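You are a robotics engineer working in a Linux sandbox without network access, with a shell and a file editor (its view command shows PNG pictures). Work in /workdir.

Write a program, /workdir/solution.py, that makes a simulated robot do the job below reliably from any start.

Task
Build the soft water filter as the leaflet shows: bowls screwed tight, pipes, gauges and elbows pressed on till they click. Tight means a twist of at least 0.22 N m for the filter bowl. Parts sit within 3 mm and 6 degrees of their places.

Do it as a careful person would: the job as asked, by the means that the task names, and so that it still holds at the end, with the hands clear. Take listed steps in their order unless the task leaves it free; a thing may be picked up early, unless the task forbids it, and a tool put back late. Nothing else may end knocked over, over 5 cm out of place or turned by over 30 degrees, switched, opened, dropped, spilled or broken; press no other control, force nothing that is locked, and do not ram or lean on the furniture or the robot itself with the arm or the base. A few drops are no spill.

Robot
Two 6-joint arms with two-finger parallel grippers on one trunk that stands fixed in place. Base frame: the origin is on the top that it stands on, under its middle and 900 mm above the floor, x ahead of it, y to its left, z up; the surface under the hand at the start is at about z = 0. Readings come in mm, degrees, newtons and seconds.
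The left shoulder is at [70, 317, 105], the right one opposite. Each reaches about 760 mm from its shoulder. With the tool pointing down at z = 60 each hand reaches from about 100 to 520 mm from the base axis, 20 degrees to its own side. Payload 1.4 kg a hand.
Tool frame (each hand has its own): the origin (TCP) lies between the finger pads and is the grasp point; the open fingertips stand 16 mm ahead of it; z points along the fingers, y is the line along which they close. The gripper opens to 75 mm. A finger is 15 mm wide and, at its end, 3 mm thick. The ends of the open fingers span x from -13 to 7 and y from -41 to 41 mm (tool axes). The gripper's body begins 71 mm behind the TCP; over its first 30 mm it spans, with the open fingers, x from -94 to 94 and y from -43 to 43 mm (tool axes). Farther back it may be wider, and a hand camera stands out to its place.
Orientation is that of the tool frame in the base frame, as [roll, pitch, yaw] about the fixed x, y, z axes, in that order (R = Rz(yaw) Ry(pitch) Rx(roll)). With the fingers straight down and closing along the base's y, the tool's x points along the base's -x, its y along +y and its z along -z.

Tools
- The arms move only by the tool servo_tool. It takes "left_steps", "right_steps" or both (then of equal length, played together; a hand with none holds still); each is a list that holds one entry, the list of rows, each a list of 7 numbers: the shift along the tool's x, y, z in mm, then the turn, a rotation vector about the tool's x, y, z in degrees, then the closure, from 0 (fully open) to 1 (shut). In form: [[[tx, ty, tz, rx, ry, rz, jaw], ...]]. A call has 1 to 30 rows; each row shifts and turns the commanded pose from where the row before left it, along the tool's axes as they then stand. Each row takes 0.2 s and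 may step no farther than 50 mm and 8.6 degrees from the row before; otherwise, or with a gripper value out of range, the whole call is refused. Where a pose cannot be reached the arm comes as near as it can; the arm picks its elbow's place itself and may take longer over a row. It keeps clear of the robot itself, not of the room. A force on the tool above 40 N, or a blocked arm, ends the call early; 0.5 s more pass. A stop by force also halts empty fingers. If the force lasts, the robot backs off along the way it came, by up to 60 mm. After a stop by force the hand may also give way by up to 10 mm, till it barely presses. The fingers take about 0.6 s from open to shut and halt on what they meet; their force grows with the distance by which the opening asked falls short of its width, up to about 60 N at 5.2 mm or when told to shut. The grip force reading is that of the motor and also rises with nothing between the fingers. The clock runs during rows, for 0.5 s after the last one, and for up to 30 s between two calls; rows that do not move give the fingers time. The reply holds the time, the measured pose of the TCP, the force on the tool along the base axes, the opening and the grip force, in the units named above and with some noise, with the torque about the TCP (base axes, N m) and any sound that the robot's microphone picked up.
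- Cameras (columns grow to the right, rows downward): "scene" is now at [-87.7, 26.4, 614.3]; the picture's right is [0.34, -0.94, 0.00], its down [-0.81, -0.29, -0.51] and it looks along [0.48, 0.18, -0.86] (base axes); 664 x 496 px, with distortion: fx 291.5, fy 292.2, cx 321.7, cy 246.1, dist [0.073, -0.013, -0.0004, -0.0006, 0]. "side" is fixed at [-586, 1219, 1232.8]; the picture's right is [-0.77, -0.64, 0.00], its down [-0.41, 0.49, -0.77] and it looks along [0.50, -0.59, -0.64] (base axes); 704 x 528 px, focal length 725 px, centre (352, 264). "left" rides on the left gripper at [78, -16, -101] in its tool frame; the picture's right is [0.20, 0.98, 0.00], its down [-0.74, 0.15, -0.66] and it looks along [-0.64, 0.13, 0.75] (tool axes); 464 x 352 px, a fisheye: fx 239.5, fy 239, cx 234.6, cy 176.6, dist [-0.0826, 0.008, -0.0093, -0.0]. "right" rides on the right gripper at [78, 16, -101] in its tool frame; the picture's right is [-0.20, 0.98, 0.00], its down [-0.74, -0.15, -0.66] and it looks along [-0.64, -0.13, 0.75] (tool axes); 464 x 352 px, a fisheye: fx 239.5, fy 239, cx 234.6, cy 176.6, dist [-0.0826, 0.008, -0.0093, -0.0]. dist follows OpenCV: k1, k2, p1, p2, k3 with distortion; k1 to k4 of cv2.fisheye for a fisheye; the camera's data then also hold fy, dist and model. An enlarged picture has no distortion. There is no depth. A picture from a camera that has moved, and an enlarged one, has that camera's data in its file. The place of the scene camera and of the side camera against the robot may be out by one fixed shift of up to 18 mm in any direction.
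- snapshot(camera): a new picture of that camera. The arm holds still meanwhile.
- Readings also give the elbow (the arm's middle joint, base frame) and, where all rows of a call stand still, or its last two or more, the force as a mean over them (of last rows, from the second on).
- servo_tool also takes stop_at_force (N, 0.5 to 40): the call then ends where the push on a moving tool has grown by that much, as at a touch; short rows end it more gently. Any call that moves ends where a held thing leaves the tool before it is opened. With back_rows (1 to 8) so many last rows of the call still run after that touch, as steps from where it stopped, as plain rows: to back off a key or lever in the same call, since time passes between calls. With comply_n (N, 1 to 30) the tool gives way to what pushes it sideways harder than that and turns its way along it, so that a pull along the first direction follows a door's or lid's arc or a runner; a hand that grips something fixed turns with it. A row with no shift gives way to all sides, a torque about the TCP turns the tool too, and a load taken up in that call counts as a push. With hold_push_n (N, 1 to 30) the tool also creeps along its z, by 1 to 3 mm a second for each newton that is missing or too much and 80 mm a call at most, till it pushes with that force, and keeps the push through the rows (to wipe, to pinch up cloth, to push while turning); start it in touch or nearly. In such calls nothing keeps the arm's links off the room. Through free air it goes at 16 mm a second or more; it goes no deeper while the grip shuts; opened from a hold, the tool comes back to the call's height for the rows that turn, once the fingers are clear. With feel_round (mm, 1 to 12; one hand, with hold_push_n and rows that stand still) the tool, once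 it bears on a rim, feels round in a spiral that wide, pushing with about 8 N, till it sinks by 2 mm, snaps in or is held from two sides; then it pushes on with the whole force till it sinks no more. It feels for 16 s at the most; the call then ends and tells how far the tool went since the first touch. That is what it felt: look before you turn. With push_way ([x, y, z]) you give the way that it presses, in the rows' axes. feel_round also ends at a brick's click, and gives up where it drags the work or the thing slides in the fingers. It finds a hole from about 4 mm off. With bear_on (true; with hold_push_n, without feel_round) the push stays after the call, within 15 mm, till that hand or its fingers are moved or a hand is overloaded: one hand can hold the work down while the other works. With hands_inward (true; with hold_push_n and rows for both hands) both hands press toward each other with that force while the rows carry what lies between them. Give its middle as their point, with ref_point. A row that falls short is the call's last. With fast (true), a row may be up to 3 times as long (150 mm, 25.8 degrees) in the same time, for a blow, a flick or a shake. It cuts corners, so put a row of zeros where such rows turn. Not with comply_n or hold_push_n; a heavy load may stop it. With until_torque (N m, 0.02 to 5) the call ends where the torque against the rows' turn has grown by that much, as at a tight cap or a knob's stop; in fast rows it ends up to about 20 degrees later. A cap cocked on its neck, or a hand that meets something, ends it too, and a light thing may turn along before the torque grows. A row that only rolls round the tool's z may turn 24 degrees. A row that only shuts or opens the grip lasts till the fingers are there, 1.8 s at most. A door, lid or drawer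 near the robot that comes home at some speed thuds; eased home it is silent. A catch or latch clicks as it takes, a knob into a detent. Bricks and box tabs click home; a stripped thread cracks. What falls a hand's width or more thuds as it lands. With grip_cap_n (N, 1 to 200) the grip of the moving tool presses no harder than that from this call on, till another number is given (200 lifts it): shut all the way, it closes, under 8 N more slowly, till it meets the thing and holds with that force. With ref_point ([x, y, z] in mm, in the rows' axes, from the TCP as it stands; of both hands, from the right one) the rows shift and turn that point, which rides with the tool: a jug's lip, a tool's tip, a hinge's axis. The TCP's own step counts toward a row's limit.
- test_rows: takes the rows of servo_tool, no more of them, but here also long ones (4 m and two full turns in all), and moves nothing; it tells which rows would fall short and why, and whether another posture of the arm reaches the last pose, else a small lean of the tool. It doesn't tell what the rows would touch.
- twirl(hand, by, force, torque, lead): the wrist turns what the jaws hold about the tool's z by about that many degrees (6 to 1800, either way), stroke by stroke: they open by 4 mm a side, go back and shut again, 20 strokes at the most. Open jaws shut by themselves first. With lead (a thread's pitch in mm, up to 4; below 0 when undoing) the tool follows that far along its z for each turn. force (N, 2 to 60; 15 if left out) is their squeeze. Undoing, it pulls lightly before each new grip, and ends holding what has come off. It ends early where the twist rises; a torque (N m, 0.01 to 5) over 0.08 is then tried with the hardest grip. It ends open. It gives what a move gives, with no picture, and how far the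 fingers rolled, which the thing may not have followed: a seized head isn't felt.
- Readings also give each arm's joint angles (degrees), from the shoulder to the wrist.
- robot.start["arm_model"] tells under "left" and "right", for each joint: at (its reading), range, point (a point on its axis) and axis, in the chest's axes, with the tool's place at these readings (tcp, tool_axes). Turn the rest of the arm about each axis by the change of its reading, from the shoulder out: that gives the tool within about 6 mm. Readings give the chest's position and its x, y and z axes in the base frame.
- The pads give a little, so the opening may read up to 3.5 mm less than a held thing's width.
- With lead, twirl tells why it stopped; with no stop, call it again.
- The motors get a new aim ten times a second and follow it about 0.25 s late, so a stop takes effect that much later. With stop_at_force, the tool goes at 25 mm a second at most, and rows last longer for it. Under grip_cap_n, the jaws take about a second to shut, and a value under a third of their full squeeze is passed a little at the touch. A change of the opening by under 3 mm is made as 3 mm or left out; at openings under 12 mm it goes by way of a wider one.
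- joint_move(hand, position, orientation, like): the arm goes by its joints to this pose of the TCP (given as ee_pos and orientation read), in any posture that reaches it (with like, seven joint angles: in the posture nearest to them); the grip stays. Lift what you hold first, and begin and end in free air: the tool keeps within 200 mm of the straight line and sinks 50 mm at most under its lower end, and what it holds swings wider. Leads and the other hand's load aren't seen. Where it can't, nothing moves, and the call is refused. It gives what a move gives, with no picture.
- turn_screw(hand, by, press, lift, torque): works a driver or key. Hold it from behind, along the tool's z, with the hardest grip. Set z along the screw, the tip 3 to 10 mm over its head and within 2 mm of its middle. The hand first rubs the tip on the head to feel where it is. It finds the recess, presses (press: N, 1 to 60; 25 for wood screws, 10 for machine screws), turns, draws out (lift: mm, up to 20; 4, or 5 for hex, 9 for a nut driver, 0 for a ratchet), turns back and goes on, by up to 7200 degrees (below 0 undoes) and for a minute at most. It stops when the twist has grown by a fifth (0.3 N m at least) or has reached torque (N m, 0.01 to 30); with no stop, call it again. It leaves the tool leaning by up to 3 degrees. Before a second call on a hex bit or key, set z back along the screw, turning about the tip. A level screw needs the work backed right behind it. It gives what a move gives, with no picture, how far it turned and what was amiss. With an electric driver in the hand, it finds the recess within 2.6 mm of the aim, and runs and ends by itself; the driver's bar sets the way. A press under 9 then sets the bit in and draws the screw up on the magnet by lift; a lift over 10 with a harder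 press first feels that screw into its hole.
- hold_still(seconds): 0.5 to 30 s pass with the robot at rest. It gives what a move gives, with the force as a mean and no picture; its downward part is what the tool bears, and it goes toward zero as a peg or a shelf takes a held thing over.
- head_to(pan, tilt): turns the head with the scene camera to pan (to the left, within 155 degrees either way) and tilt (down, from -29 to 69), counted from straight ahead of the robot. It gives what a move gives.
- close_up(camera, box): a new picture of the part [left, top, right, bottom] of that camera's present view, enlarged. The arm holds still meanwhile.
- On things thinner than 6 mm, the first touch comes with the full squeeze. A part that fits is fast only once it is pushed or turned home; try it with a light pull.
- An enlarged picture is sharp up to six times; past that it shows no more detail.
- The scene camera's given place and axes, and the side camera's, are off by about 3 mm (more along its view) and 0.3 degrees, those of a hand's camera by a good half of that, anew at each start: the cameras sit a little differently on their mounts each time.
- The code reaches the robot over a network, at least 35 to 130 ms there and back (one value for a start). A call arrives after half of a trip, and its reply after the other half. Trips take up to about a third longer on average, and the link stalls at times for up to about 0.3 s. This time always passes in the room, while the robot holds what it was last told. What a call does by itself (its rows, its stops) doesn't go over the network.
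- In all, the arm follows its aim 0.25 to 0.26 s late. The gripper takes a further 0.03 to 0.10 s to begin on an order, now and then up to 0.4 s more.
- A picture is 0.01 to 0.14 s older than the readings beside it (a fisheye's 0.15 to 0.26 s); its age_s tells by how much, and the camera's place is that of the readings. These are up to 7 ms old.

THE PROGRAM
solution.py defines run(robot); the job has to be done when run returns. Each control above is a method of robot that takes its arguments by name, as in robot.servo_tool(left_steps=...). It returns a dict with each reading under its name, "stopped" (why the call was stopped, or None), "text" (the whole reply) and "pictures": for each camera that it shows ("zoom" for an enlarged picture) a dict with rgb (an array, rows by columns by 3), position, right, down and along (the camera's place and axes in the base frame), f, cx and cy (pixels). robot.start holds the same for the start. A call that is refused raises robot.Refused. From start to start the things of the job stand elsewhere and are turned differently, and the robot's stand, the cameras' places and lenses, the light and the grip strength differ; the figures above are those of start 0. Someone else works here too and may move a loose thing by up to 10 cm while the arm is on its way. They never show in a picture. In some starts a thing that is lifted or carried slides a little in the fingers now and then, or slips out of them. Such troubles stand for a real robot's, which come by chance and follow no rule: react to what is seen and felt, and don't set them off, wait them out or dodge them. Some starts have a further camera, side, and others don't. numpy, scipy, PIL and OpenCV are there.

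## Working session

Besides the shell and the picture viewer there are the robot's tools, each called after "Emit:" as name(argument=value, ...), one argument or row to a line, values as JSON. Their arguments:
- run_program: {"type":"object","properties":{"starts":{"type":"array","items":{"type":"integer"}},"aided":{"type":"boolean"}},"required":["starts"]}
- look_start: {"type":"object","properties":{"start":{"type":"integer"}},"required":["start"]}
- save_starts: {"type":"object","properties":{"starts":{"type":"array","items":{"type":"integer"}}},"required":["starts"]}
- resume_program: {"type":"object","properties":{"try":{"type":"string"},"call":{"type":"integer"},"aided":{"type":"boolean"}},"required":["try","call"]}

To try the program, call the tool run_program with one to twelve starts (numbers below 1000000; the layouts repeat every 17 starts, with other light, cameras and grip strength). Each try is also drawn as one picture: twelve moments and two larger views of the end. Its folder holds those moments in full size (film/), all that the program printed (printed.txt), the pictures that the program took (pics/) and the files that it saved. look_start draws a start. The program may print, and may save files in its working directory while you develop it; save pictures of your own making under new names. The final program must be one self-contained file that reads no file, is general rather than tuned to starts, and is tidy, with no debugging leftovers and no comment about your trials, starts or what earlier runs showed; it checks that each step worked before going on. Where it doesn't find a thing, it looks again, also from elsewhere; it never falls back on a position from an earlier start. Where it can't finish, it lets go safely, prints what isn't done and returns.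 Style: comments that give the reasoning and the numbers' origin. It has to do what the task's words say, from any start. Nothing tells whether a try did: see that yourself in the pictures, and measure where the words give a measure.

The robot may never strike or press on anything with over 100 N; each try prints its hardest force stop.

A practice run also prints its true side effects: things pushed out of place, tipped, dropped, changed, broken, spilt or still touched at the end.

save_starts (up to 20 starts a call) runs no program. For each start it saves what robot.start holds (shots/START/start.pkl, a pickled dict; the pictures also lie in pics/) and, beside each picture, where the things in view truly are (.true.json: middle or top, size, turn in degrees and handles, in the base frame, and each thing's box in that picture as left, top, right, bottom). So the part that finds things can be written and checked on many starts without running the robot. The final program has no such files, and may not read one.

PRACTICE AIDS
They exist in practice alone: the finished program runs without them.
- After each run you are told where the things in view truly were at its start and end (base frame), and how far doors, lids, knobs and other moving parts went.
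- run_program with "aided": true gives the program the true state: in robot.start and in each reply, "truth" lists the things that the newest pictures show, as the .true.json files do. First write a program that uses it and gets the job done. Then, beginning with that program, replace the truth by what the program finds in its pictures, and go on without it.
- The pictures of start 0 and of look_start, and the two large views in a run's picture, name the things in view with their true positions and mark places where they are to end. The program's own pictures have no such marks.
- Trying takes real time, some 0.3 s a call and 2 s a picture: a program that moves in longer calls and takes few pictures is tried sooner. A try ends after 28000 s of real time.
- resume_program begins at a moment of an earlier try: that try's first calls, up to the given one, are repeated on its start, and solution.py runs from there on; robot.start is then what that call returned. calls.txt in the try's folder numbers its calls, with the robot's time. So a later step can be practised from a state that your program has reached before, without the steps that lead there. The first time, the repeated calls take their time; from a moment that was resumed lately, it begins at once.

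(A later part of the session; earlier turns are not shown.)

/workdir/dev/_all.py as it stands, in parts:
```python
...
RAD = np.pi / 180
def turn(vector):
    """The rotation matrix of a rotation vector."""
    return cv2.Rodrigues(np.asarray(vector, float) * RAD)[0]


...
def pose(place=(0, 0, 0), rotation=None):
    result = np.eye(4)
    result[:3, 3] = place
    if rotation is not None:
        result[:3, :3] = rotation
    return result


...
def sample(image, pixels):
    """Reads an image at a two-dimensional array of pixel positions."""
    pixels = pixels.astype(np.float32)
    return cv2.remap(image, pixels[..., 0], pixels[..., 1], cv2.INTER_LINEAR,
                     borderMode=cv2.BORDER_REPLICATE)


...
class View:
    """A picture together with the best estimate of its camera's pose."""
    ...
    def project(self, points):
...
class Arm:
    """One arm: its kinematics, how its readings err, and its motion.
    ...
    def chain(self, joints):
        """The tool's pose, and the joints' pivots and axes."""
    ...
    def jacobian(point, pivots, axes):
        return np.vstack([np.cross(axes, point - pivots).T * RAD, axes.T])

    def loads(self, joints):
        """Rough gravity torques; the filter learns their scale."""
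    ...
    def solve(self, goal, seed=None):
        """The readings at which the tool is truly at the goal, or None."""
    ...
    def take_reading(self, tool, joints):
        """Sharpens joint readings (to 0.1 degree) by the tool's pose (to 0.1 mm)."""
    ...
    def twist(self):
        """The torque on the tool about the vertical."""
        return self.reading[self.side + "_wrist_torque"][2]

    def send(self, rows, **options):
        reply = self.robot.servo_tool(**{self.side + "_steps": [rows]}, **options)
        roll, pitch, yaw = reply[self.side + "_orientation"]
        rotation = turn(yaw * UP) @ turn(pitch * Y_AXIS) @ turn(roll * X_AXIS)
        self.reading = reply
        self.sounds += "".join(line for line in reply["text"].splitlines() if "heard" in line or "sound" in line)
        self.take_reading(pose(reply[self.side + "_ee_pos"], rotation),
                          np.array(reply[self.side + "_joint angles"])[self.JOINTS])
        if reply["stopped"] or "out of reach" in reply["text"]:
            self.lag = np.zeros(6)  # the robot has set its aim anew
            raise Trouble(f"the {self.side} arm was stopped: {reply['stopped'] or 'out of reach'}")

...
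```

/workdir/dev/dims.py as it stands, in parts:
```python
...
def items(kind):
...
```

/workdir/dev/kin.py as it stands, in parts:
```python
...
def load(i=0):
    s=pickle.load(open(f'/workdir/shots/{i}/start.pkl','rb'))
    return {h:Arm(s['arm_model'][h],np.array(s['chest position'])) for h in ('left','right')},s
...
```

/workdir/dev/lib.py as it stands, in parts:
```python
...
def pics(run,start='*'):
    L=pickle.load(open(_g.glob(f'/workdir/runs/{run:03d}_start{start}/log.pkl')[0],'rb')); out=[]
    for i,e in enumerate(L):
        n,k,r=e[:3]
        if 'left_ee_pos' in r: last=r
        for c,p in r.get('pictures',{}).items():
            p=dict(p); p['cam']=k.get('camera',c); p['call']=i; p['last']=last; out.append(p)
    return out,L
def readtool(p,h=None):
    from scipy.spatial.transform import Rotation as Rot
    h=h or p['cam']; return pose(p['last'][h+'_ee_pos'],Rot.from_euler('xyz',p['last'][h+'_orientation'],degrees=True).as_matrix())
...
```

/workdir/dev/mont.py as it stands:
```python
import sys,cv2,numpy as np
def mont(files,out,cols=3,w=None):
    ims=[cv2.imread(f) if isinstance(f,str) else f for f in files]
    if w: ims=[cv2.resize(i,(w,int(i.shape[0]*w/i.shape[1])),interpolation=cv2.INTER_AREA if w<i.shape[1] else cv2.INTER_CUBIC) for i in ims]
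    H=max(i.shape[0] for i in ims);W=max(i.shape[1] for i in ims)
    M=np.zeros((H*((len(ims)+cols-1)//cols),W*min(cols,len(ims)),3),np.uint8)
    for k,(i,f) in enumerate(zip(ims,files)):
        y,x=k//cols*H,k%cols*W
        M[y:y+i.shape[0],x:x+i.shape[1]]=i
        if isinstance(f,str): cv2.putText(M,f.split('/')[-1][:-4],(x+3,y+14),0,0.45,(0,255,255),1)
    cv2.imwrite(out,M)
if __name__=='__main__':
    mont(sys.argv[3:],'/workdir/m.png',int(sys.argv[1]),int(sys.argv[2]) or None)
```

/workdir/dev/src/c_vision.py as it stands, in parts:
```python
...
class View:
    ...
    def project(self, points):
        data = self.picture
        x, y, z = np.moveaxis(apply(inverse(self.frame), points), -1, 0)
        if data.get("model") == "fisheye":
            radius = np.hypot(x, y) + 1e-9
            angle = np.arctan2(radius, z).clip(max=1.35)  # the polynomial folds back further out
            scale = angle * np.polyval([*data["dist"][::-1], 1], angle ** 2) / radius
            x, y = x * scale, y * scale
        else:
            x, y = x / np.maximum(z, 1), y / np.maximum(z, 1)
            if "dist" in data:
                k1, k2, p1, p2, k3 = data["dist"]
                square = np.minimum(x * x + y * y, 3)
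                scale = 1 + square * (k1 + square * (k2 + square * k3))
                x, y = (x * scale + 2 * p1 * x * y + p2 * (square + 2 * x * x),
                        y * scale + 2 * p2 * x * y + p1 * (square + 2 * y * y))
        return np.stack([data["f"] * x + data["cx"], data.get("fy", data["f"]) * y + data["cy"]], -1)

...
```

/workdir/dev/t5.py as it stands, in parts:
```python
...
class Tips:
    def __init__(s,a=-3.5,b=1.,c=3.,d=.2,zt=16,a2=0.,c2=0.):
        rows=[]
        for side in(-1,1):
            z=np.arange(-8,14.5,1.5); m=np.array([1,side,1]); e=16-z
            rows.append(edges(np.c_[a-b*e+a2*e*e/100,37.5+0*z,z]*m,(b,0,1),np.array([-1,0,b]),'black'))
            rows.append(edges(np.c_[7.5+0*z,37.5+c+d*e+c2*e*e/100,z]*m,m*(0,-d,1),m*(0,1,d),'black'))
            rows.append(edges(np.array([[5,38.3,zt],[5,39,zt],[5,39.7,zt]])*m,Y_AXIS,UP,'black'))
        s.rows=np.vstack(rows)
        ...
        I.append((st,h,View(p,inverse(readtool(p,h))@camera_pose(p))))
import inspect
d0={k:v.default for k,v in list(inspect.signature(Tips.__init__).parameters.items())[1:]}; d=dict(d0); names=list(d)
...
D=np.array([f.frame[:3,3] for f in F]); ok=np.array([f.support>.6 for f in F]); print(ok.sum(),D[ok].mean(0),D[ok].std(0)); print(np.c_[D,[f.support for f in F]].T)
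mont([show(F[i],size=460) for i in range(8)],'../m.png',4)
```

View /workdir/m.png

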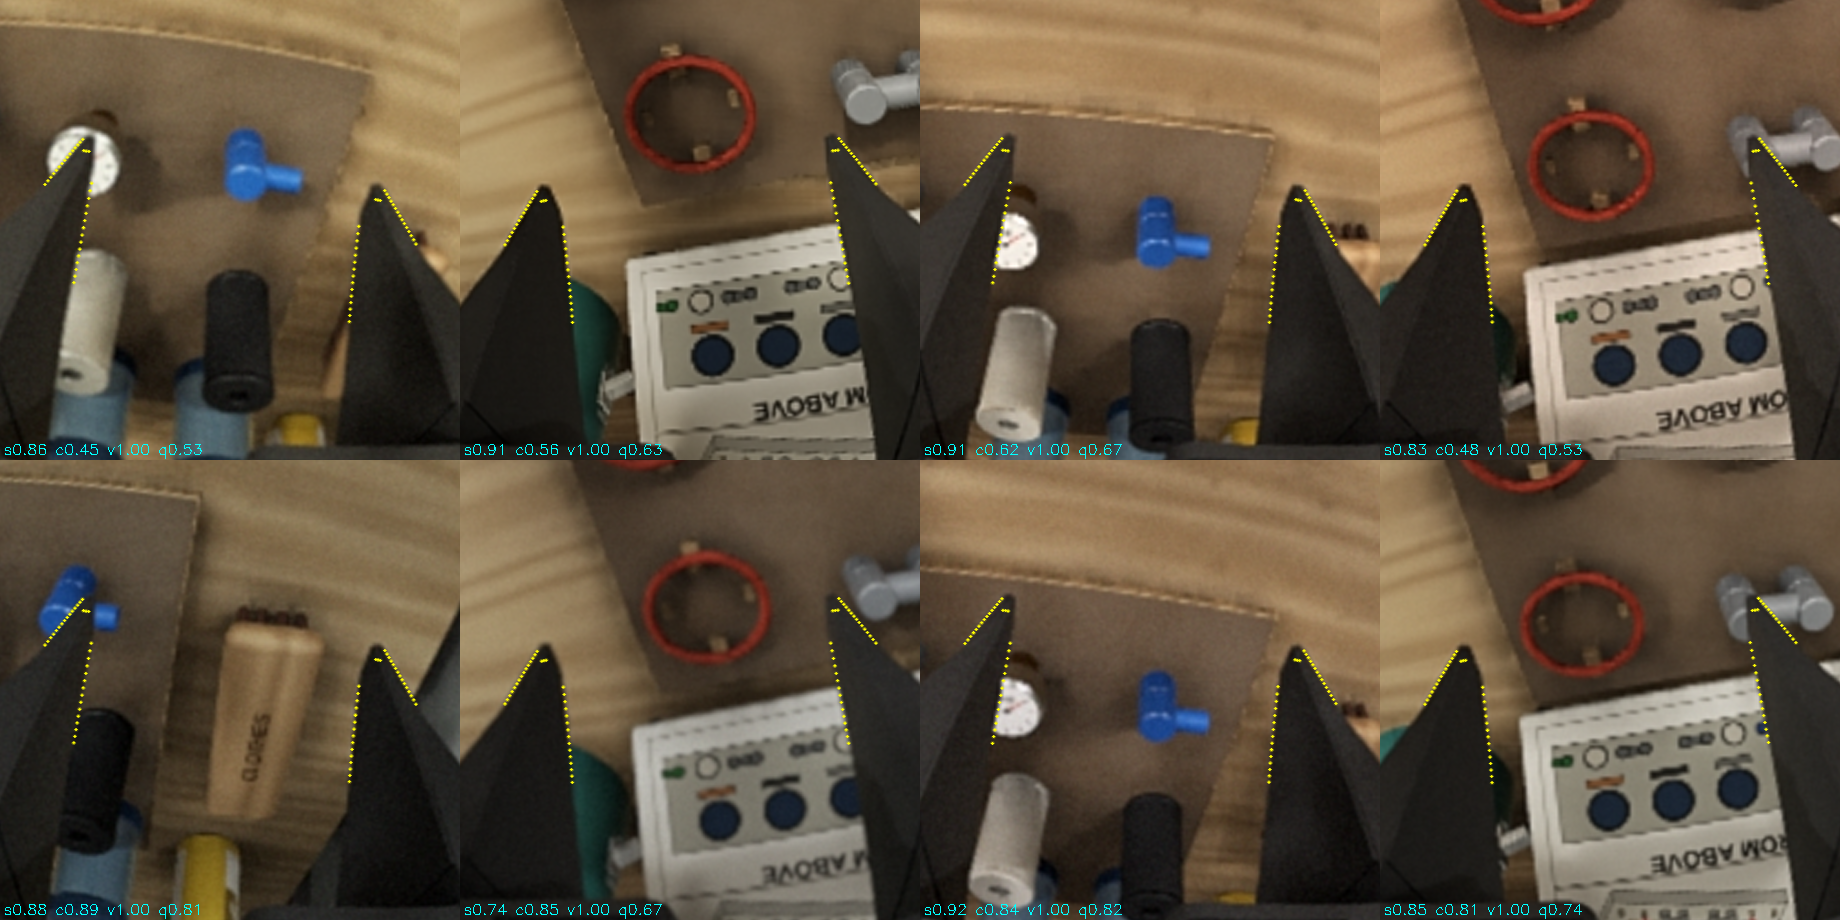

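```bash
cd /workdir/dev; sed -i 's/\[\[5,38.3,zt\],\[5,39,zt\],\[5,39.7,zt\]\]/[[7,38.2,zt],[7,38.5,zt],[7,38.8,zt],[7,39.1,zt]]/' t5.py; sed -i "s/^import inspect/for run,st in((8,3),(9,0),(9,1),(9,8),(9,13)):\n    P,L=pics(run,st)\n    for p in P:\n        n=L[p['call']][3]\n        if 'at' in n and n['at'][2]>110: I.append((st,p['cam'],View(p,inverse(n['tool'])@n['cam'])))\nimport inspect/; s/for i in range(8)/for i in range(36,44)/" t5.py; python3 t5.py
```

```text
{'a': np.float64(-3.0), 'b': np.float64(1.05), 'c': np.float64(2.37), 'd': np.float64(0.18), 'zt': np.float64(15.72), 'a2': np.float64(0.9), 'c2': np.float64(-0.02)}
44 [-1.2 -0.8 -0. ] [1.5 1.  1.7]
[[-0.4 -0.3 -4.5 -3.2 -1.6  2.1 -0.3 -0.4 -1.9 -1.3  0.2  1.2  0.9 -0.3 -4.4 -2.2 -0.6 -1.7 -1.7 -1.5  0.2 -2.7 -1.  -1.5 -2.5 -0.  -1.9 -2.2  0.5 -1.1 -0.6 -0.   0.4  0.6 -0.5 -0.6 -0.7 -0.9 -5.
  -3.7 -0.8 -2.3 -2.1 -2.5]
 [-2.5 -0.9 -0.8 -1.  -1.6 -0.5 -0.4  0.3 -1.4  0.8  0.1 -1.3 -1.3 -0.9 -0.2  0.3 -0.3 -1.  -1.1 -0.4 -2.5  1.2 -0.7 -2.5  0.4 -1.8 -1.6 -2.  -2.1 -2.3 -0.3 -0.6  0.8  1.  -0.   0.4 -2.  -0.7 -0.4
  -1.1  0.3 -0.7 -0.9 -1.7]
 [-1.6 -0.3  2.4  0.1 -0.7  0.3  0.3  0.7  2.5  1.2 -0.4 -4.2 -3.  -0.9  3.4 -0.4  1.1 -1.9  1.  -1.  -1.5  2.2 -0.3  1.9  3.   2.2 -0.3 -0.1 -0.7  0.4 -2.1 -1.6 -2.8 -2.7  0.3  0.7 -1.3 -0.1  2.6
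   0.4  1.1 -1.3 -0.6  0.3]
 [ 0.9  1.   1.   0.9  1.   0.9  1.   1.   0.9  0.9  0.9  0.9  0.8  1.   1.   0.9  0.9  1.   0.9  1.   1.   0.9  1.   0.9  0.9  0.9  0.9  1.   0.9  1.   0.9  1.   1.   1.   1.   1.   1.   1.   1.
   0.9  1.   1.   1.   1. ]]
```

View /workdir/m.png

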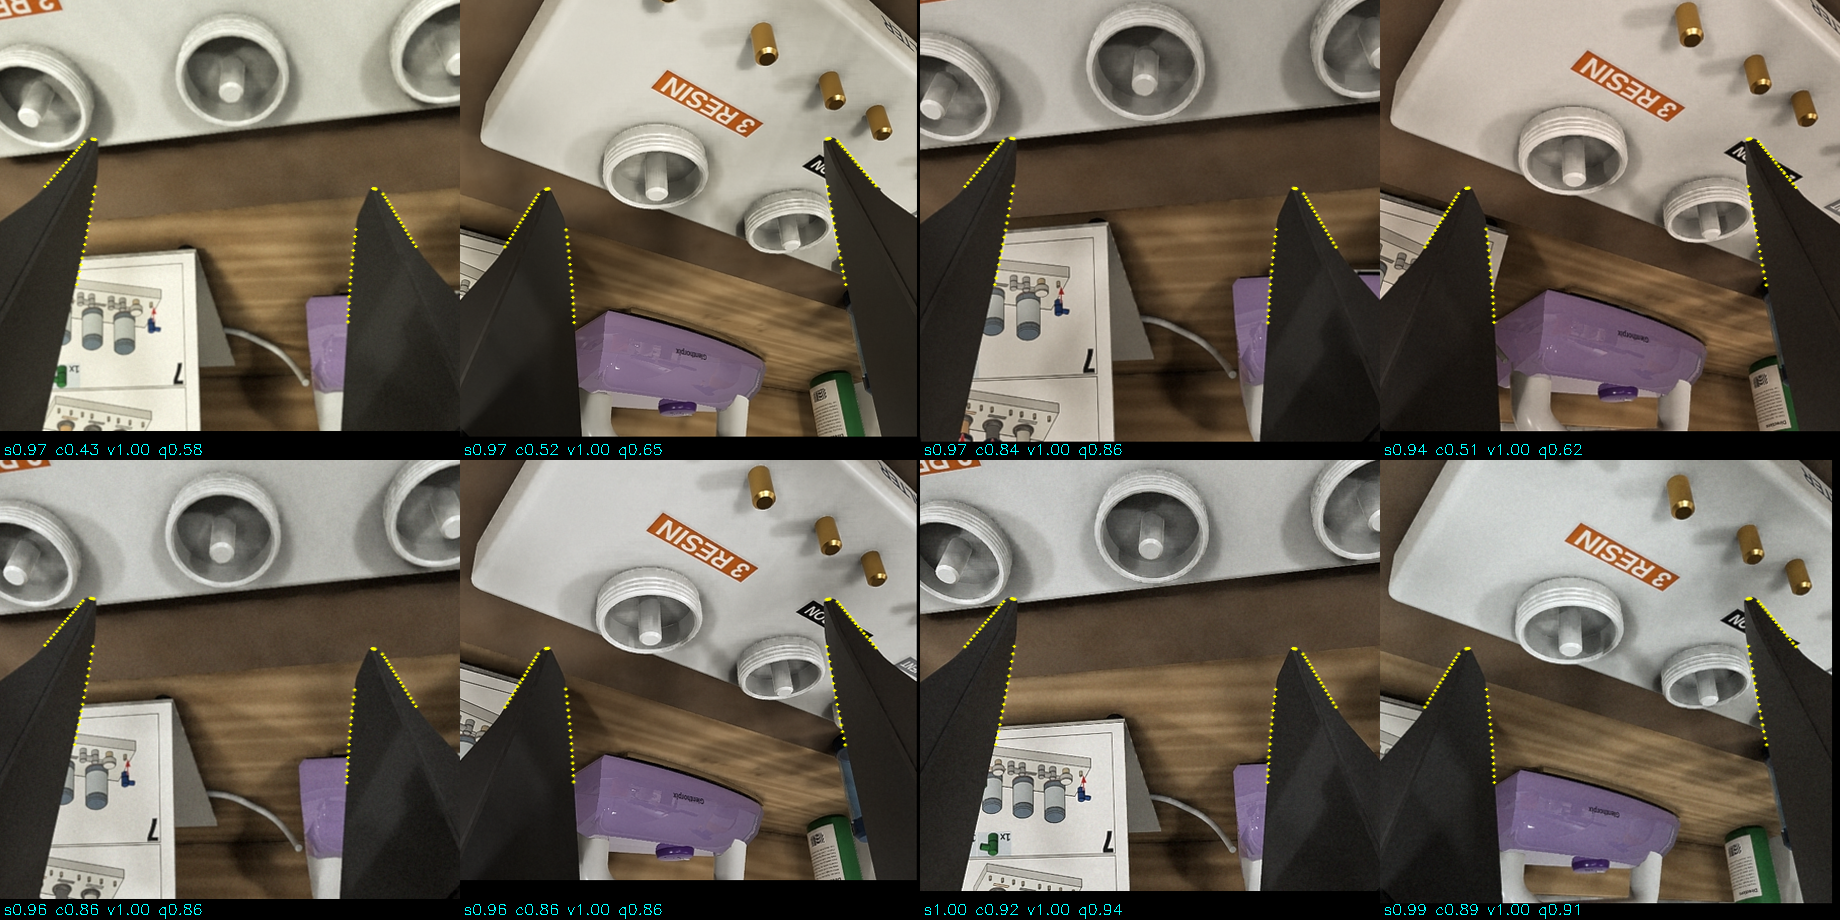

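```bash
cd /workdir/dev; cat > t6.py <<'E'
from lib import *
np.set_printoptions(precision=2)
for run,st in((8,3),(9,0),(9,1),(9,8)):
    P,L=pics(run,st); last={}; out={}
    for p in P:
        if 'dist' in p: last[p['cam']]=p; continue
        if p['cam'] not in last or (p['cam']!='scene' and p['call']-last[p['cam']]['call']>6): continue
        w=last[p['cam']]; H,W=p['rgb'].shape[:2]; u,v=np.meshgrid(np.arange(W),np.arange(H))
        X=np.stack([(u-p['cx'])/p['f'],(v-p['cy'])/p['f'],1+0*u],-1)*100
        px=View(w,np.eye(4)).project(X); g=lambda i:cv2.GaussianBlur(i.astype(np.float32).mean(-1),(0,0),1.2)
        G=g(w['rgb']); Z=cv2.GaussianBlur(p['rgb'].astype(np.float32).mean(-1),(0,0),1.3*p['f']/w['f']); d=np.zeros(2)
        ok=((px>5)&(px<np.array(G.shape[::-1])-5)).all(-1)&(np.hypot(X[...,0],X[...,1])<130); ok[:10]=ok[-10:]=False; ok[:,:10]=ok[:,-10:]=False
        for _ in range(6):
            a=sample(G,px+d); J=np.stack([sample(G,px+d+(.5,0))-sample(G,px+d-(.5,0)),sample(G,px+d+(0,.5))-sample(G,px+d-(0,.5)),a,1+0*a],-1)[ok]
            s=np.linalg.lstsq(J,(Z-a)[ok],rcond=None)[0]; d+=s[:2]/(1+s[2])
        out.setdefault(p['cam'],[]).append(np.r_[d,p['f']/w['f']])
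    for c in out: print(st,c,np.array(out[c])[:8].round(2).tolist())
print({k:v for k,v in P[-1].items() if k not in('rgb','last')},L[P[-1]['call']][1])
E
python3 t6.py
```

```text
3 scene [[0.03, -0.46, 4.33], [-0.33, -0.35, 4.29], [-1.05, -0.39, 3.73]]
3 left [[-0.48, -0.48, 2.09], [-0.36, -0.2, 2.11], [-0.35, -0.22, 2.06], [-0.59, -0.48, 2.92], [-0.26, -0.3, 1.51], [-0.4, -0.37, 1.91], [-0.46, -0.52, 3.14], [-0.22, -0.41, 2.44]]
3 right [[-0.42, -0.5, 2.05], [-0.41, -0.32, 2.73], [-0.35, -1.02, 5.74], [-0.15, -0.27, 1.72], [-0.58, -0.66, 3.64], [-0.5, -0.44, 3.11], [-0.52, -0.4, 5.15]]
0 scene [[0.36, -0.32, 3.58], [-0.39, -0.28, 3.33], [-0.57, -0.2, 2.83]]
0 left [[-0.53, -0.32, 2.06], [-0.3, -0.19, 2.15], [-0.43, -0.22, 2.08], [-0.62, -0.47, 2.92], [-0.31, -0.32, 1.48], [-0.3, -0.37, 1.88], [-0.58, -0.49, 3.13], [-0.18, -0.43, 2.46]]
0 right [[-0.38, -0.49, 2.11], [-0.48, -0.31, 2.69], [-0.81, -1.12, 5.72], [-0.35, -0.19, 1.69], [-0.58, -0.46, 3.53], [-0.56, -0.51, 3.06], [-0.71, -0.4, 5.07]]
1 scene [[0.2, -0.52, 3.67], [-0.38, -0.35, 3.44], [-0.61, -0.28, 2.94]]
1 left [[-0.51, -0.47, 2.06], [-0.38, -0.32, 2.11], [-0.45, -0.33, 2.08], [-0.59, -0.54, 2.92], [-0.32, -0.39, 1.54], [-0.34, -0.41, 1.86], [-0.62, -0.56, 3.08], [-0.27, -0.39, 2.41]]
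1 right [[-0.41, -0.48, 2.04], [-0.3, -0.27, 2.76], [-0.56, -1.09, 5.73], [-0.13, -0.21, 1.72], [-0.58, -0.58, 3.64], [-0.53, -0.45, 3.13], [-0.54, -0.31, 5.15]]
8 scene [[0.23, -0.42, 3.61], [-0.44, -0.28, 3.69], [-0.66, -0.37, 3.17]]
8 left [[-0.48, -0.48, 2.06], [-0.31, -0.21, 2.08], [-0.43, -0.17, 2.06], [-0.58, -0.35, 2.91], [-0.33, -0.27, 1.51], [-0.29, -0.35, 1.92], [-0.51, -0.48, 3.16], [-0.16, -0.32, 2.43]]
8 right [[-0.46, -0.49, 2.08], [-0.36, -0.24, 2.85], [-0.51, -1.26, 5.75], [-0.3, -0.2, 1.85], [-0.49, -0.59, 3.61], [-0.6, -0.48, 3.12], [-0.61, -0.32, 5.15]]
{'position': array([ 132.9, -218.8,  180.2]), 'right': array([-0.23,  0.97,  0.03]), 'down': array([0.63, 0.13, 0.77]), 'along': array([ 0.74,  0.2 , -0.64]), 'f': 1234.4, 'cx': 114.7, 'cy': 229.6, 'age_s': 0.167, 'cam': 'right', 'call': 90} {'camera': 'right', 'box': [213, 134, 299, 220]}
```

```bash
cd /workdir/dev; cat > t6.py <<'E'
from lib import *
np.set_printoptions(precision=2)
R={'scene':[],'hand':[]}
for run,st in((8,3),(9,0),(9,1),(9,8)):
    P,L=pics(run,st); last={}
    for p in P:
        if 'dist' in p: last[p['cam']]=p; continue
        if p['cam'] not in last or (p['cam']!='scene' and p['call']-last[p['cam']]['call']>6): continue
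        w=last[p['cam']]; H,W=p['rgb'].shape[:2]; u,v=np.meshgrid(np.arange(W),np.arange(H))
        X=np.stack([(u+.5-p['cx'])/p['f'],(v+.5-p['cy'])/p['f'],1+0*u],-1)*100
        px=View(w,np.eye(4)).project(X)-.5; g=lambda i:cv2.GaussianBlur(i.astype(np.float32).mean(-1),(0,0),1.2)
        G=g(w['rgb']); Z=cv2.GaussianBlur(p['rgb'].astype(np.float32).mean(-1),(0,0),1.3*p['f']/w['f'])
        ok0=((px>5)&(px<np.array(G.shape[::-1])-5)).all(-1)&(np.hypot(X[...,0],X[...,1])<130); ok0[:10]=ok0[-10:]=False; ok0[:,:10]=ok0[:,-10:]=False
        for i in range(2):
          for j in range(2):
            sl=(slice(i*H//2,(i+1)*H//2),slice(j*W//2,(j+1)*W//2)); ok=ok0[sl]; q=px[sl]; d=np.zeros(2)
            if ok.mean()<.6: continue
            for _ in range(5):
                a=sample(G,q+d); J=np.stack([sample(G,q+d+(.5,0))-sample(G,q+d-(.5,0)),sample(G,q+d+(0,.5))-sample(G,q+d-(0,.5)),a,1+0*a],-1)[ok]
                s=np.linalg.lstsq(J,(Z[sl]-a)[ok],rcond=None)[0]; d+=s[:2]/(1+s[2])
            if np.linalg.eigvalsh(J[:,:2].T@J[:,:2]/len(J))[0]>4 and abs(d).max()<2:
                wt=(J[:,:2]**2).sum(1); c=(q[ok]*wt[:,None]).sum(0)/wt.sum()-(w['cx'],w['cy'])
                R['scene' if p['cam']=='scene' else 'hand'].append(np.r_[d,c,p['f']/w['f']])
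for k,r in R.items():
    r=np.array(r); print(k,len(r),r[:,:2].mean(0),r[:,:2].std(0))
    for ax in(0,1):
        A=np.c_[1+0*r[:,0],r[:,2+ax]/100,r[:,2+ax]/100*(r[:,2]**2+r[:,3]**2)/1e4,1/r[:,4]]; s=np.linalg.lstsq(A,r[:,ax],rcond=None)[0]; print(ax,s,(r[:,ax]-A@s).std())
E
python3 t6.py
```

```text
scene 42 [0.04 0.04] [0.71 0.47]
0 [ 0.65  0.3  -0.19 -1.74] 0.583983380598193
1 [ 0.13  0.23 -0.16 -0.23] 0.44619653221733935
hand 218 [-0.13 -0.13] [0.2  0.22]
0 [-0.32  0.11 -0.04  0.51] 0.19015558589076317
1 [-0.2  -0.18 -0.06 -0.14] 0.16858638571059975
```

```bash
cd /workdir/dev; python3 - <<'E'
s=open('src/c_vision.py').read()
s=s.replace('''        return np.stack([data["f"] * x + data["cx"], data.get("fy", data["f"]) * y + data["cy"]], -1)''','''        pixels = np.stack([data["f"] * x + data["cx"], data.get("fy", data["f"]) * y + data["cy"]], -1)
        return pixels - 0.5  # the camera's data count from the first pixel's corner''')
open('src/c_vision.py','w').write(s)
E
cat > t7.py <<'E'
from lib import *
np.set_printoptions(precision=2)
class Rb: pass
ALL=[]
for run,st in((8,3),(9,0),(9,1),(9,8),(9,13)):
    P,L=pics(run,st); R=Rb(); R.start=L[0][2]
    for h in('left','right'):
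        a=Arm(R,h); cmd=a.rest_tool.copy(); q=a.joints.copy(); rows=[]
        for n,k,r,_ in L:
            if n=='servo_tool' and h+'_steps' in k:
                for row in k[h+'_steps'][0]: cmd=cmd@pose(row[:3],turn(row[3:6]))
                before=q; q=a.solve(cmd,q); j0=a.joints; a.take_reading(readtool({'last':r},h),np.array(r[h+'_joint angles'])[a.JOINTS])
                t,p,ax=a.chain(a.joints); J=a.jacobian(t[:3,3],p,ax); w=np.r_[r[h+'_force'],r[h+'_wrist_torque']]
                tau=-J.T@(w*np.repeat([1e-3/RAD,1],3)); rows.append(np.r_[q-a.joints,tau,q-before,a.joints-j0,0,a.loads(a.joints),0,0])
        rows=np.array(rows); ALL.append(rows)
        out=[]
        for j in range(6):
            A=np.c_[rows[:,6+j],1+0*rows[:,0],rows[:,24+j]]; s=np.linalg.lstsq(A,rows[:,j],rcond=None)[0]; out.append('%.2f,%.2f,%.2f r%.2f'%(*s,(rows[:,j]-A@s).std()))
        print(st,h[0],' | '.join(out))
r=ALL[4]
for j in(0,1,2,3):
    print('J',j); print(' dcmd',r[:22,12+j]); print(' dact',r[:22,18+j]); print(' lag ',r[:22,j]); print(' tau ',r[:22,6+j])
pickle.dump(ALL,open('lag.pkl','wb'))
E
python3 t7.py
```

```text
3 l 0.70,-0.10,0.00 r0.21 | -0.55,-0.71,0.15 r0.37 | 1.11,-3.69,0.68 r0.23 | -0.49,0.42,-0.85 r0.27 | 0.33,-0.06,0.00 r0.43 | 1.74,-0.14,0.00 r0.32
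3 r 0.58,0.06,0.00 r0.19 | -0.35,-0.13,0.04 r0.53 | 1.10,0.21,-0.02 r0.29 | -0.61,0.82,-2.51 r0.25 | -1.54,0.05,0.00 r0.32 | 7.49,-0.03,0.00 r0.29
0 l 0.42,0.01,0.00 r0.20 | -0.83,-0.52,0.12 r0.40 | 1.04,-3.31,0.63 r0.29 | -0.37,0.35,-0.72 r0.39 | 0.71,0.03,0.00 r0.41 | 2.34,0.01,0.00 r0.30
0 r 0.73,0.04,0.00 r0.22 | -1.17,-0.47,0.09 r0.36 | 0.68,7.45,-1.40 r0.23 | 0.34,0.35,-0.95 r0.45 | -0.54,-0.01,0.00 r0.43 | 3.16,-0.13,0.00 r0.25
1 l 1.33,0.01,0.00 r0.23 | -0.99,-0.48,0.07 r0.42 | 0.98,-0.93,0.18 r0.37 | -0.70,0.26,-0.35 r0.35 | 0.74,-0.02,0.00 r0.37 | 4.56,-0.03,0.00 r0.29
1 r 0.70,-0.01,0.00 r0.21 | -0.44,-0.75,0.09 r0.53 | 0.88,2.76,-0.48 r0.42 | 0.06,0.91,-2.26 r0.40 | -0.93,0.09,0.00 r0.40 | 1.63,0.03,0.00 r0.33
8 l 1.35,-0.09,0.00 r0.23 | -0.61,-0.37,0.09 r0.39 | 1.19,-1.15,0.23 r0.25 | -0.68,0.10,-0.52 r0.38 | -1.59,-0.04,0.00 r0.39 | 2.51,-0.08,0.00 r0.36
8 r -0.36,0.05,0.00 r0.21 | -1.32,-0.69,0.09 r0.42 | 0.91,1.94,-0.34 r0.19 | -0.35,1.02,-2.61 r0.26 | 1.43,0.09,0.00 r0.40 | -0.98,0.01,0.00 r0.27
13 l 0.33,-0.07,0.00 r0.23 | -1.15,0.02,0.01 r0.45 | 0.96,-3.49,0.64 r0.28 | -0.30,0.39,-0.98 r0.41 | -0.25,0.02,0.00 r0.35 | 0.97,-0.05,0.00 r0.40
13 r 0.39,-0.02,0.00 r0.24 | -1.44,-0.33,0.05 r0.51 | 1.01,1.53,-0.28 r0.26 | 0.29,1.07,-2.29 r0.32 | -0.58,-0.03,0.00 r0.37 | 4.39,0.05,0.00 r0.44
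J 0
 dcmd [  6.79  56.04   0.01  15.53  -0.44  14.62   0.   -11.65  -0.03  -0.25 -22.76   0.86  23.58  -0.18 -34.32  -0.24 -10.93  -0.04 -15.4    0.44  -4.2    0.45]
 dact [  6.6   56.07  -0.06  15.66  -0.37  14.5   -0.03 -11.18  -0.02  -0.43 -22.6    0.35  23.47  -0.03 -33.46  -0.6  -10.66  -0.24 -15.39   0.2   -4.09   0.23]
 lag  [ 0.19  0.16  0.23  0.1   0.04  0.16  0.19 -0.28 -0.29 -0.11 -0.27  0.24  0.36  0.21 -0.65 -0.3  -0.58 -0.38 -0.38 -0.14 -0.25 -0.03]
 tau  [ 0.11  0.05  0.02 -0.04  0.06  0.09 -0.05 -0.2  -0.31 -0.16 -0.11  0.06  0.07 -0.03 -0.07 -0.2  -0.22 -0.18 -0.32 -0.14 -0.18  0.03]
J 1
 dcmd [-13.93  -3.24  -0.01  23.44   0.14   6.61  -0.92 -15.37  -0.05  -0.42  11.74   0.15 -40.98   0.94  23.74   0.29  18.66  -0.31   8.01  -1.01 -16.61   0.22]
 dact [-13.49  -3.28  -0.03  22.3    0.28   6.68  -0.02 -14.99   0.02  -0.5   10.73   0.12 -40.3    0.6   23.19   0.29  18.62   0.02   8.02  -0.09 -16.69   0.01]
 lag  [-0.44 -0.4  -0.38  0.76  0.62  0.56 -0.35 -0.73 -0.8  -0.72  0.29  0.32 -0.36 -0.02  0.53  0.52  0.56  0.22  0.21 -0.7  -0.63 -0.41]
 tau  [ 0.05  0.   -0.04 -0.3  -0.3   0.15  0.29 -0.16  0.34 -0.14 -0.13 -0.1   0.12  0.18 -0.08 -0.1  -0.49  0.14 -0.41  0.3   0.06  0.03]
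J 2
 dcmd [ -3.63   6.39   0.1  -15.65  -0.38   2.49   0.1   15.25   0.05   0.33 -10.29  -0.36  40.96   0.31 -38.23  -0.13 -14.86   1.   -10.54   1.02  23.33   0.07]
 dact [ -3.14   5.4    0.35 -14.48  -0.48   1.47  -0.03  15.    -0.02   0.55  -8.99  -0.27  39.63   0.2  -37.04  -0.05 -15.07  -0.03  -9.87   0.62  23.08   0.04]
 lag  [-0.49  0.49  0.24 -0.93 -0.83  0.19  0.32  0.57  0.64  0.43 -0.87 -0.96  0.37  0.48 -0.71 -0.79 -0.58  0.44 -0.23  0.18  0.43  0.46]
 tau  [ 0.12  0.31  0.28 -0.52 -0.39 -0.03  0.42 -0.03  0.63 -0.06 -0.58 -0.44  0.42  0.2  -0.28 -0.18 -0.6   0.31 -0.71  0.68  0.31  0.42]
J 3
 dcmd [  2.59  -8.     0.61   2.52   0.34  -2.94  -0.12 -11.71  -0.04  -0.3   14.74   0.7  -38.27  -0.61  31.87   0.24  -2.25  -0.32   3.34  -0.62   2.27  -0.41]
 dact [  2.38  -7.59   0.11   2.19   0.43  -2.34   0.02 -11.51   0.01  -0.59  13.72   0.76 -37.19  -0.58  31.05   0.02  -1.28  -0.23   2.93  -0.66   2.19  -0.  ]
 lag  [ 0.21 -0.2   0.3   0.63  0.54 -0.06 -0.21 -0.41 -0.45 -0.16  0.86  0.81 -0.28 -0.31  0.51  0.73 -0.24 -0.33  0.08  0.12  0.2  -0.21]
 tau  [ 0.08  0.28  0.3  -0.22 -0.13 -0.15  0.14  0.09  0.3   0.04 -0.4  -0.29  0.26 -0.04 -0.18 -0.06 -0.25  0.18 -0.47  0.46  0.23  0.38]
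```

```bash
cd /workdir/dev; cat > t8.py <<'E'
import pickle,numpy as np
np.set_printoptions(precision=2,suppress=True,linewidth=200)
ALL=pickle.load(open('lag.pkl','rb'))
for j in range(6):
    big=np.vstack([r[np.abs(r[:,18+j])>3][:,[j,18+j]] for r in ALL]); p=big[big[:,1]>0,0]; n=big[big[:,1]<0,0]
    print('J',j,'lag after big + %.2f sd %.2f  - %.2f sd %.2f'%(p.mean(),p.std(),n.mean(),n.std()),'per arm',np.array([np.mean((r[:,j]*np.sign(r[:,18+j]))[np.abs(r[:,18+j])>3]) for r in ALL]))
    F=(p.mean()-n.mean())/2; m=(p.mean()+n.mean())/2
    for keep in(0,.5,.8,1):
        E=[]
        for r in ALL:
            for i in range(1,len(r)):
                if np.abs(r[i,12:18]).max()<3 and abs(r[i-1,18+j])>2:
                    b=m+keep*(r[i-1,j]-m-np.sign(r[i-1,18+j])*F); l=r[i-1,j]+r[i,12+j]; pred=l-np.clip(l,b-F,b+F); E.append((r[i,18+j]-pred,np.sign(r[i,12+j])==np.sign(r[i-1,18+j]),pred))
        E=np.array(E); print('   keep',keep,'same dir rms %.2f  reverse rms %.2f'%(np.sqrt((E[E[:,1]>0,0]**2).mean()),np.sqrt((E[E[:,1]==0,0]**2).mean())),'still rms %.2f'%np.sqrt((E[E[:,2]==0,0]**2).mean()),len(E))
E
python3 t8.py
```

```text
J 0 lag after big + 0.21 sd 0.13  - -0.31 sd 0.15 per arm [0.26 0.23 0.22 0.23 0.3  0.29 0.34 0.23 0.2  0.27]
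   keep 0 same dir rms 0.16  reverse rms 0.18 still rms 0.14 93
   keep 0.5 same dir rms 0.16  reverse rms 0.21 still rms 0.17 93
   keep 0.8 same dir rms 0.17  reverse rms 0.22 still rms 0.19 93
   keep 1 same dir rms 0.18  reverse rms 0.22 still rms 0.20 93
J 1 lag after big + 0.51 sd 0.18  - -0.51 sd 0.19 per arm [0.49 0.54 0.51 0.48 0.51 0.6  0.46 0.55 0.44 0.73]
   keep 0 same dir rms 0.21  reverse rms 0.16 still rms 0.12 98
   keep 0.5 same dir rms 0.18  reverse rms 0.18 still rms 0.12 98
   keep 0.8 same dir rms 0.18  reverse rms 0.20 still rms 0.14 98
   keep 1 same dir rms 0.19  reverse rms 0.21 still rms 0.21 98
J 2 lag after big + 0.49 sd 0.17  - -0.63 sd 0.22 per arm [0.57 0.62 0.61 0.42 0.53 0.6  0.57 0.54 0.48 0.66]
   keep 0 same dir rms 0.18  reverse rms 0.15 still rms 0.08 95
   keep 0.5 same dir rms 0.15  reverse rms 0.20 still rms 0.09 95
   keep 0.8 same dir rms 0.15  reverse rms 0.23 still rms 0.24 95
   keep 1 same dir rms 0.16  reverse rms 0.23 still rms 0.23 95
J 3 lag after big + 0.45 sd 0.19  - -0.43 sd 0.17 per arm [0.32 0.47 0.42 0.46 0.4  0.53 0.4  0.51 0.44 0.47]
   keep 0 same dir rms 0.17  reverse rms 0.16 still rms 0.08 92
   keep 0.5 same dir rms 0.14  reverse rms 0.19 still rms 0.18 92
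   keep 0.8 same dir rms 0.15  reverse rms 0.19 still rms 0.19 92
   keep 1 same dir rms 0.16  reverse rms 0.19 still rms 0.19 92
J 4 lag after big + 0.39 sd 0.17  - -0.44 sd 0.16 per arm [0.4  0.4  0.41 0.46 0.45 0.43 0.47 0.4  0.31 0.49]
   keep 0 same dir rms 0.16  reverse rms 0.15 still rms 0.13 67
   keep 0.5 same dir rms 0.15  reverse rms 0.17 still rms 0.17 67
   keep 0.8 same dir rms 0.16  reverse rms 0.17 still rms 0.17 67
   keep 1 same dir rms 0.18  reverse rms 0.17 still rms 0.17 67
J 5 lag after big + 0.31 sd 0.21  - -0.41 sd 0.17 per arm [0.33 0.41 0.29 0.3  0.34 0.35 0.4  0.32 0.34 0.6 ]
   keep 0 same dir rms 0.19  reverse rms 0.21 still rms 0.15 99
   keep 0.5 same dir rms 0.20  reverse rms 0.25 still rms 0.19 99
   keep 0.8 same dir rms 0.23  reverse rms 0.27 still rms 0.26 99
   keep 1 same dir rms 0.25  reverse rms 0.27 still rms 0.27 99
```

```bash
cd /workdir/dev
python3 - <<'E'
import pickle,numpy as np
S=pickle.load(open('/workdir/shots/3/start.pkl','rb'))
print(S['arm_model']['left']['range'],S['arm_model']['right']['range'])
print(S['arm_model']['left'])
print([ (pickle.load(open(f'/workdir/shots/{i}/start.pkl','rb'))['head pan, tilt']) for i in range(17)])
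print(S.keys())
E
P=../runs/009_start1/pics; python3 mont.py 2 900 $P/006_zoom.png $P/007_zoom.png $P/008_zoom.png $P/000_side.png 2>/dev/null || python3 mont.py 2 900 $P/006_zoom.png $P/007_zoom.png $P/008_zoom.png ../start0/pics/000_side.png
```

```text
[[-148.0, 173.0], [-88.0, 118.0], [0.0, 0.0], [2.0, 175.0], [-88.0, 88.0], [2.0, 178.0], [-118.0, 118.0]] [[-148.0, 173.0], [-88.0, 118.0], [0.0, 0.0], [2.0, 175.0], [-88.0, 88.0], [2.0, 178.0], [-118.0, 118.0]]
{'at': [-58.72, 1.72, 0.0, 103.24, 74.82, 90.58, -58.63], 'range': [[-148.0, 173.0], [-88.0, 118.0], [0.0, 0.0], [2.0, 175.0], [-88.0, 88.0], [2.0, 178.0], [-118.0, 118.0]], 'point': [[60.0, 300.0, -40.9], [70.4, 317.1, 0.0], [70.4, 317.1, 0.0], [74.5, 323.8, 263.9], [205.5, 539.4, 258.6], [226.1, 573.4, 184.8], [205.4, 539.9, 149.3]], 'axis': [[0.0, 0.0, -1.0], [-0.8546, 0.5193, 0.0], [0.0, 0.0, 0.0], [-0.8546, 0.5193, 0.0], [-0.8546, 0.5193, 0.0], [0.5193, 0.8546, 0.0038], [0.0066, -0.0085, 0.9999]], 'slides': [False, False, False, False, False, False, False], 'tcp': [160.5, 541.0, 18.6], 'tool_axes': [[-1.0, -0.0015, 0.0066], [-0.0015, 1.0, 0.0085], [-0.0066, 0.0085, -0.9999]]}
[[20.0, 59.0], [18.7, 57.5], [18.7, 48.6], [14.6, 53.6], [14.4, 52.2], [14.1, 53.1], [14.2, 54.5], [15.6, 49.4], [12.4, 47.6], [17.9, 53.8], [19.4, 53.2], [18.5, 56.0], [19.7, 56.6], [21.4, 61.5], [21.1, 58.3], [11.4, 50.6], [13.4, 63.1]]
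dict_keys(['stopped', 'text', 'clock', 'left_ee_pos', 'left_orientation', 'left_force', 'left_wrist_torque', 'left_width', 'left_grasp_force', 'left_joint angles', 'left_elbow', 'right_ee_pos', 'right_orientation', 'right_force', 'right_wrist_torque', 'right_width', 'right_grasp_force', 'right_joint angles', 'right_elbow', 'chest position', 'chest axes', 'head pan, tilt', 'pictures', 'arm_model'])
```

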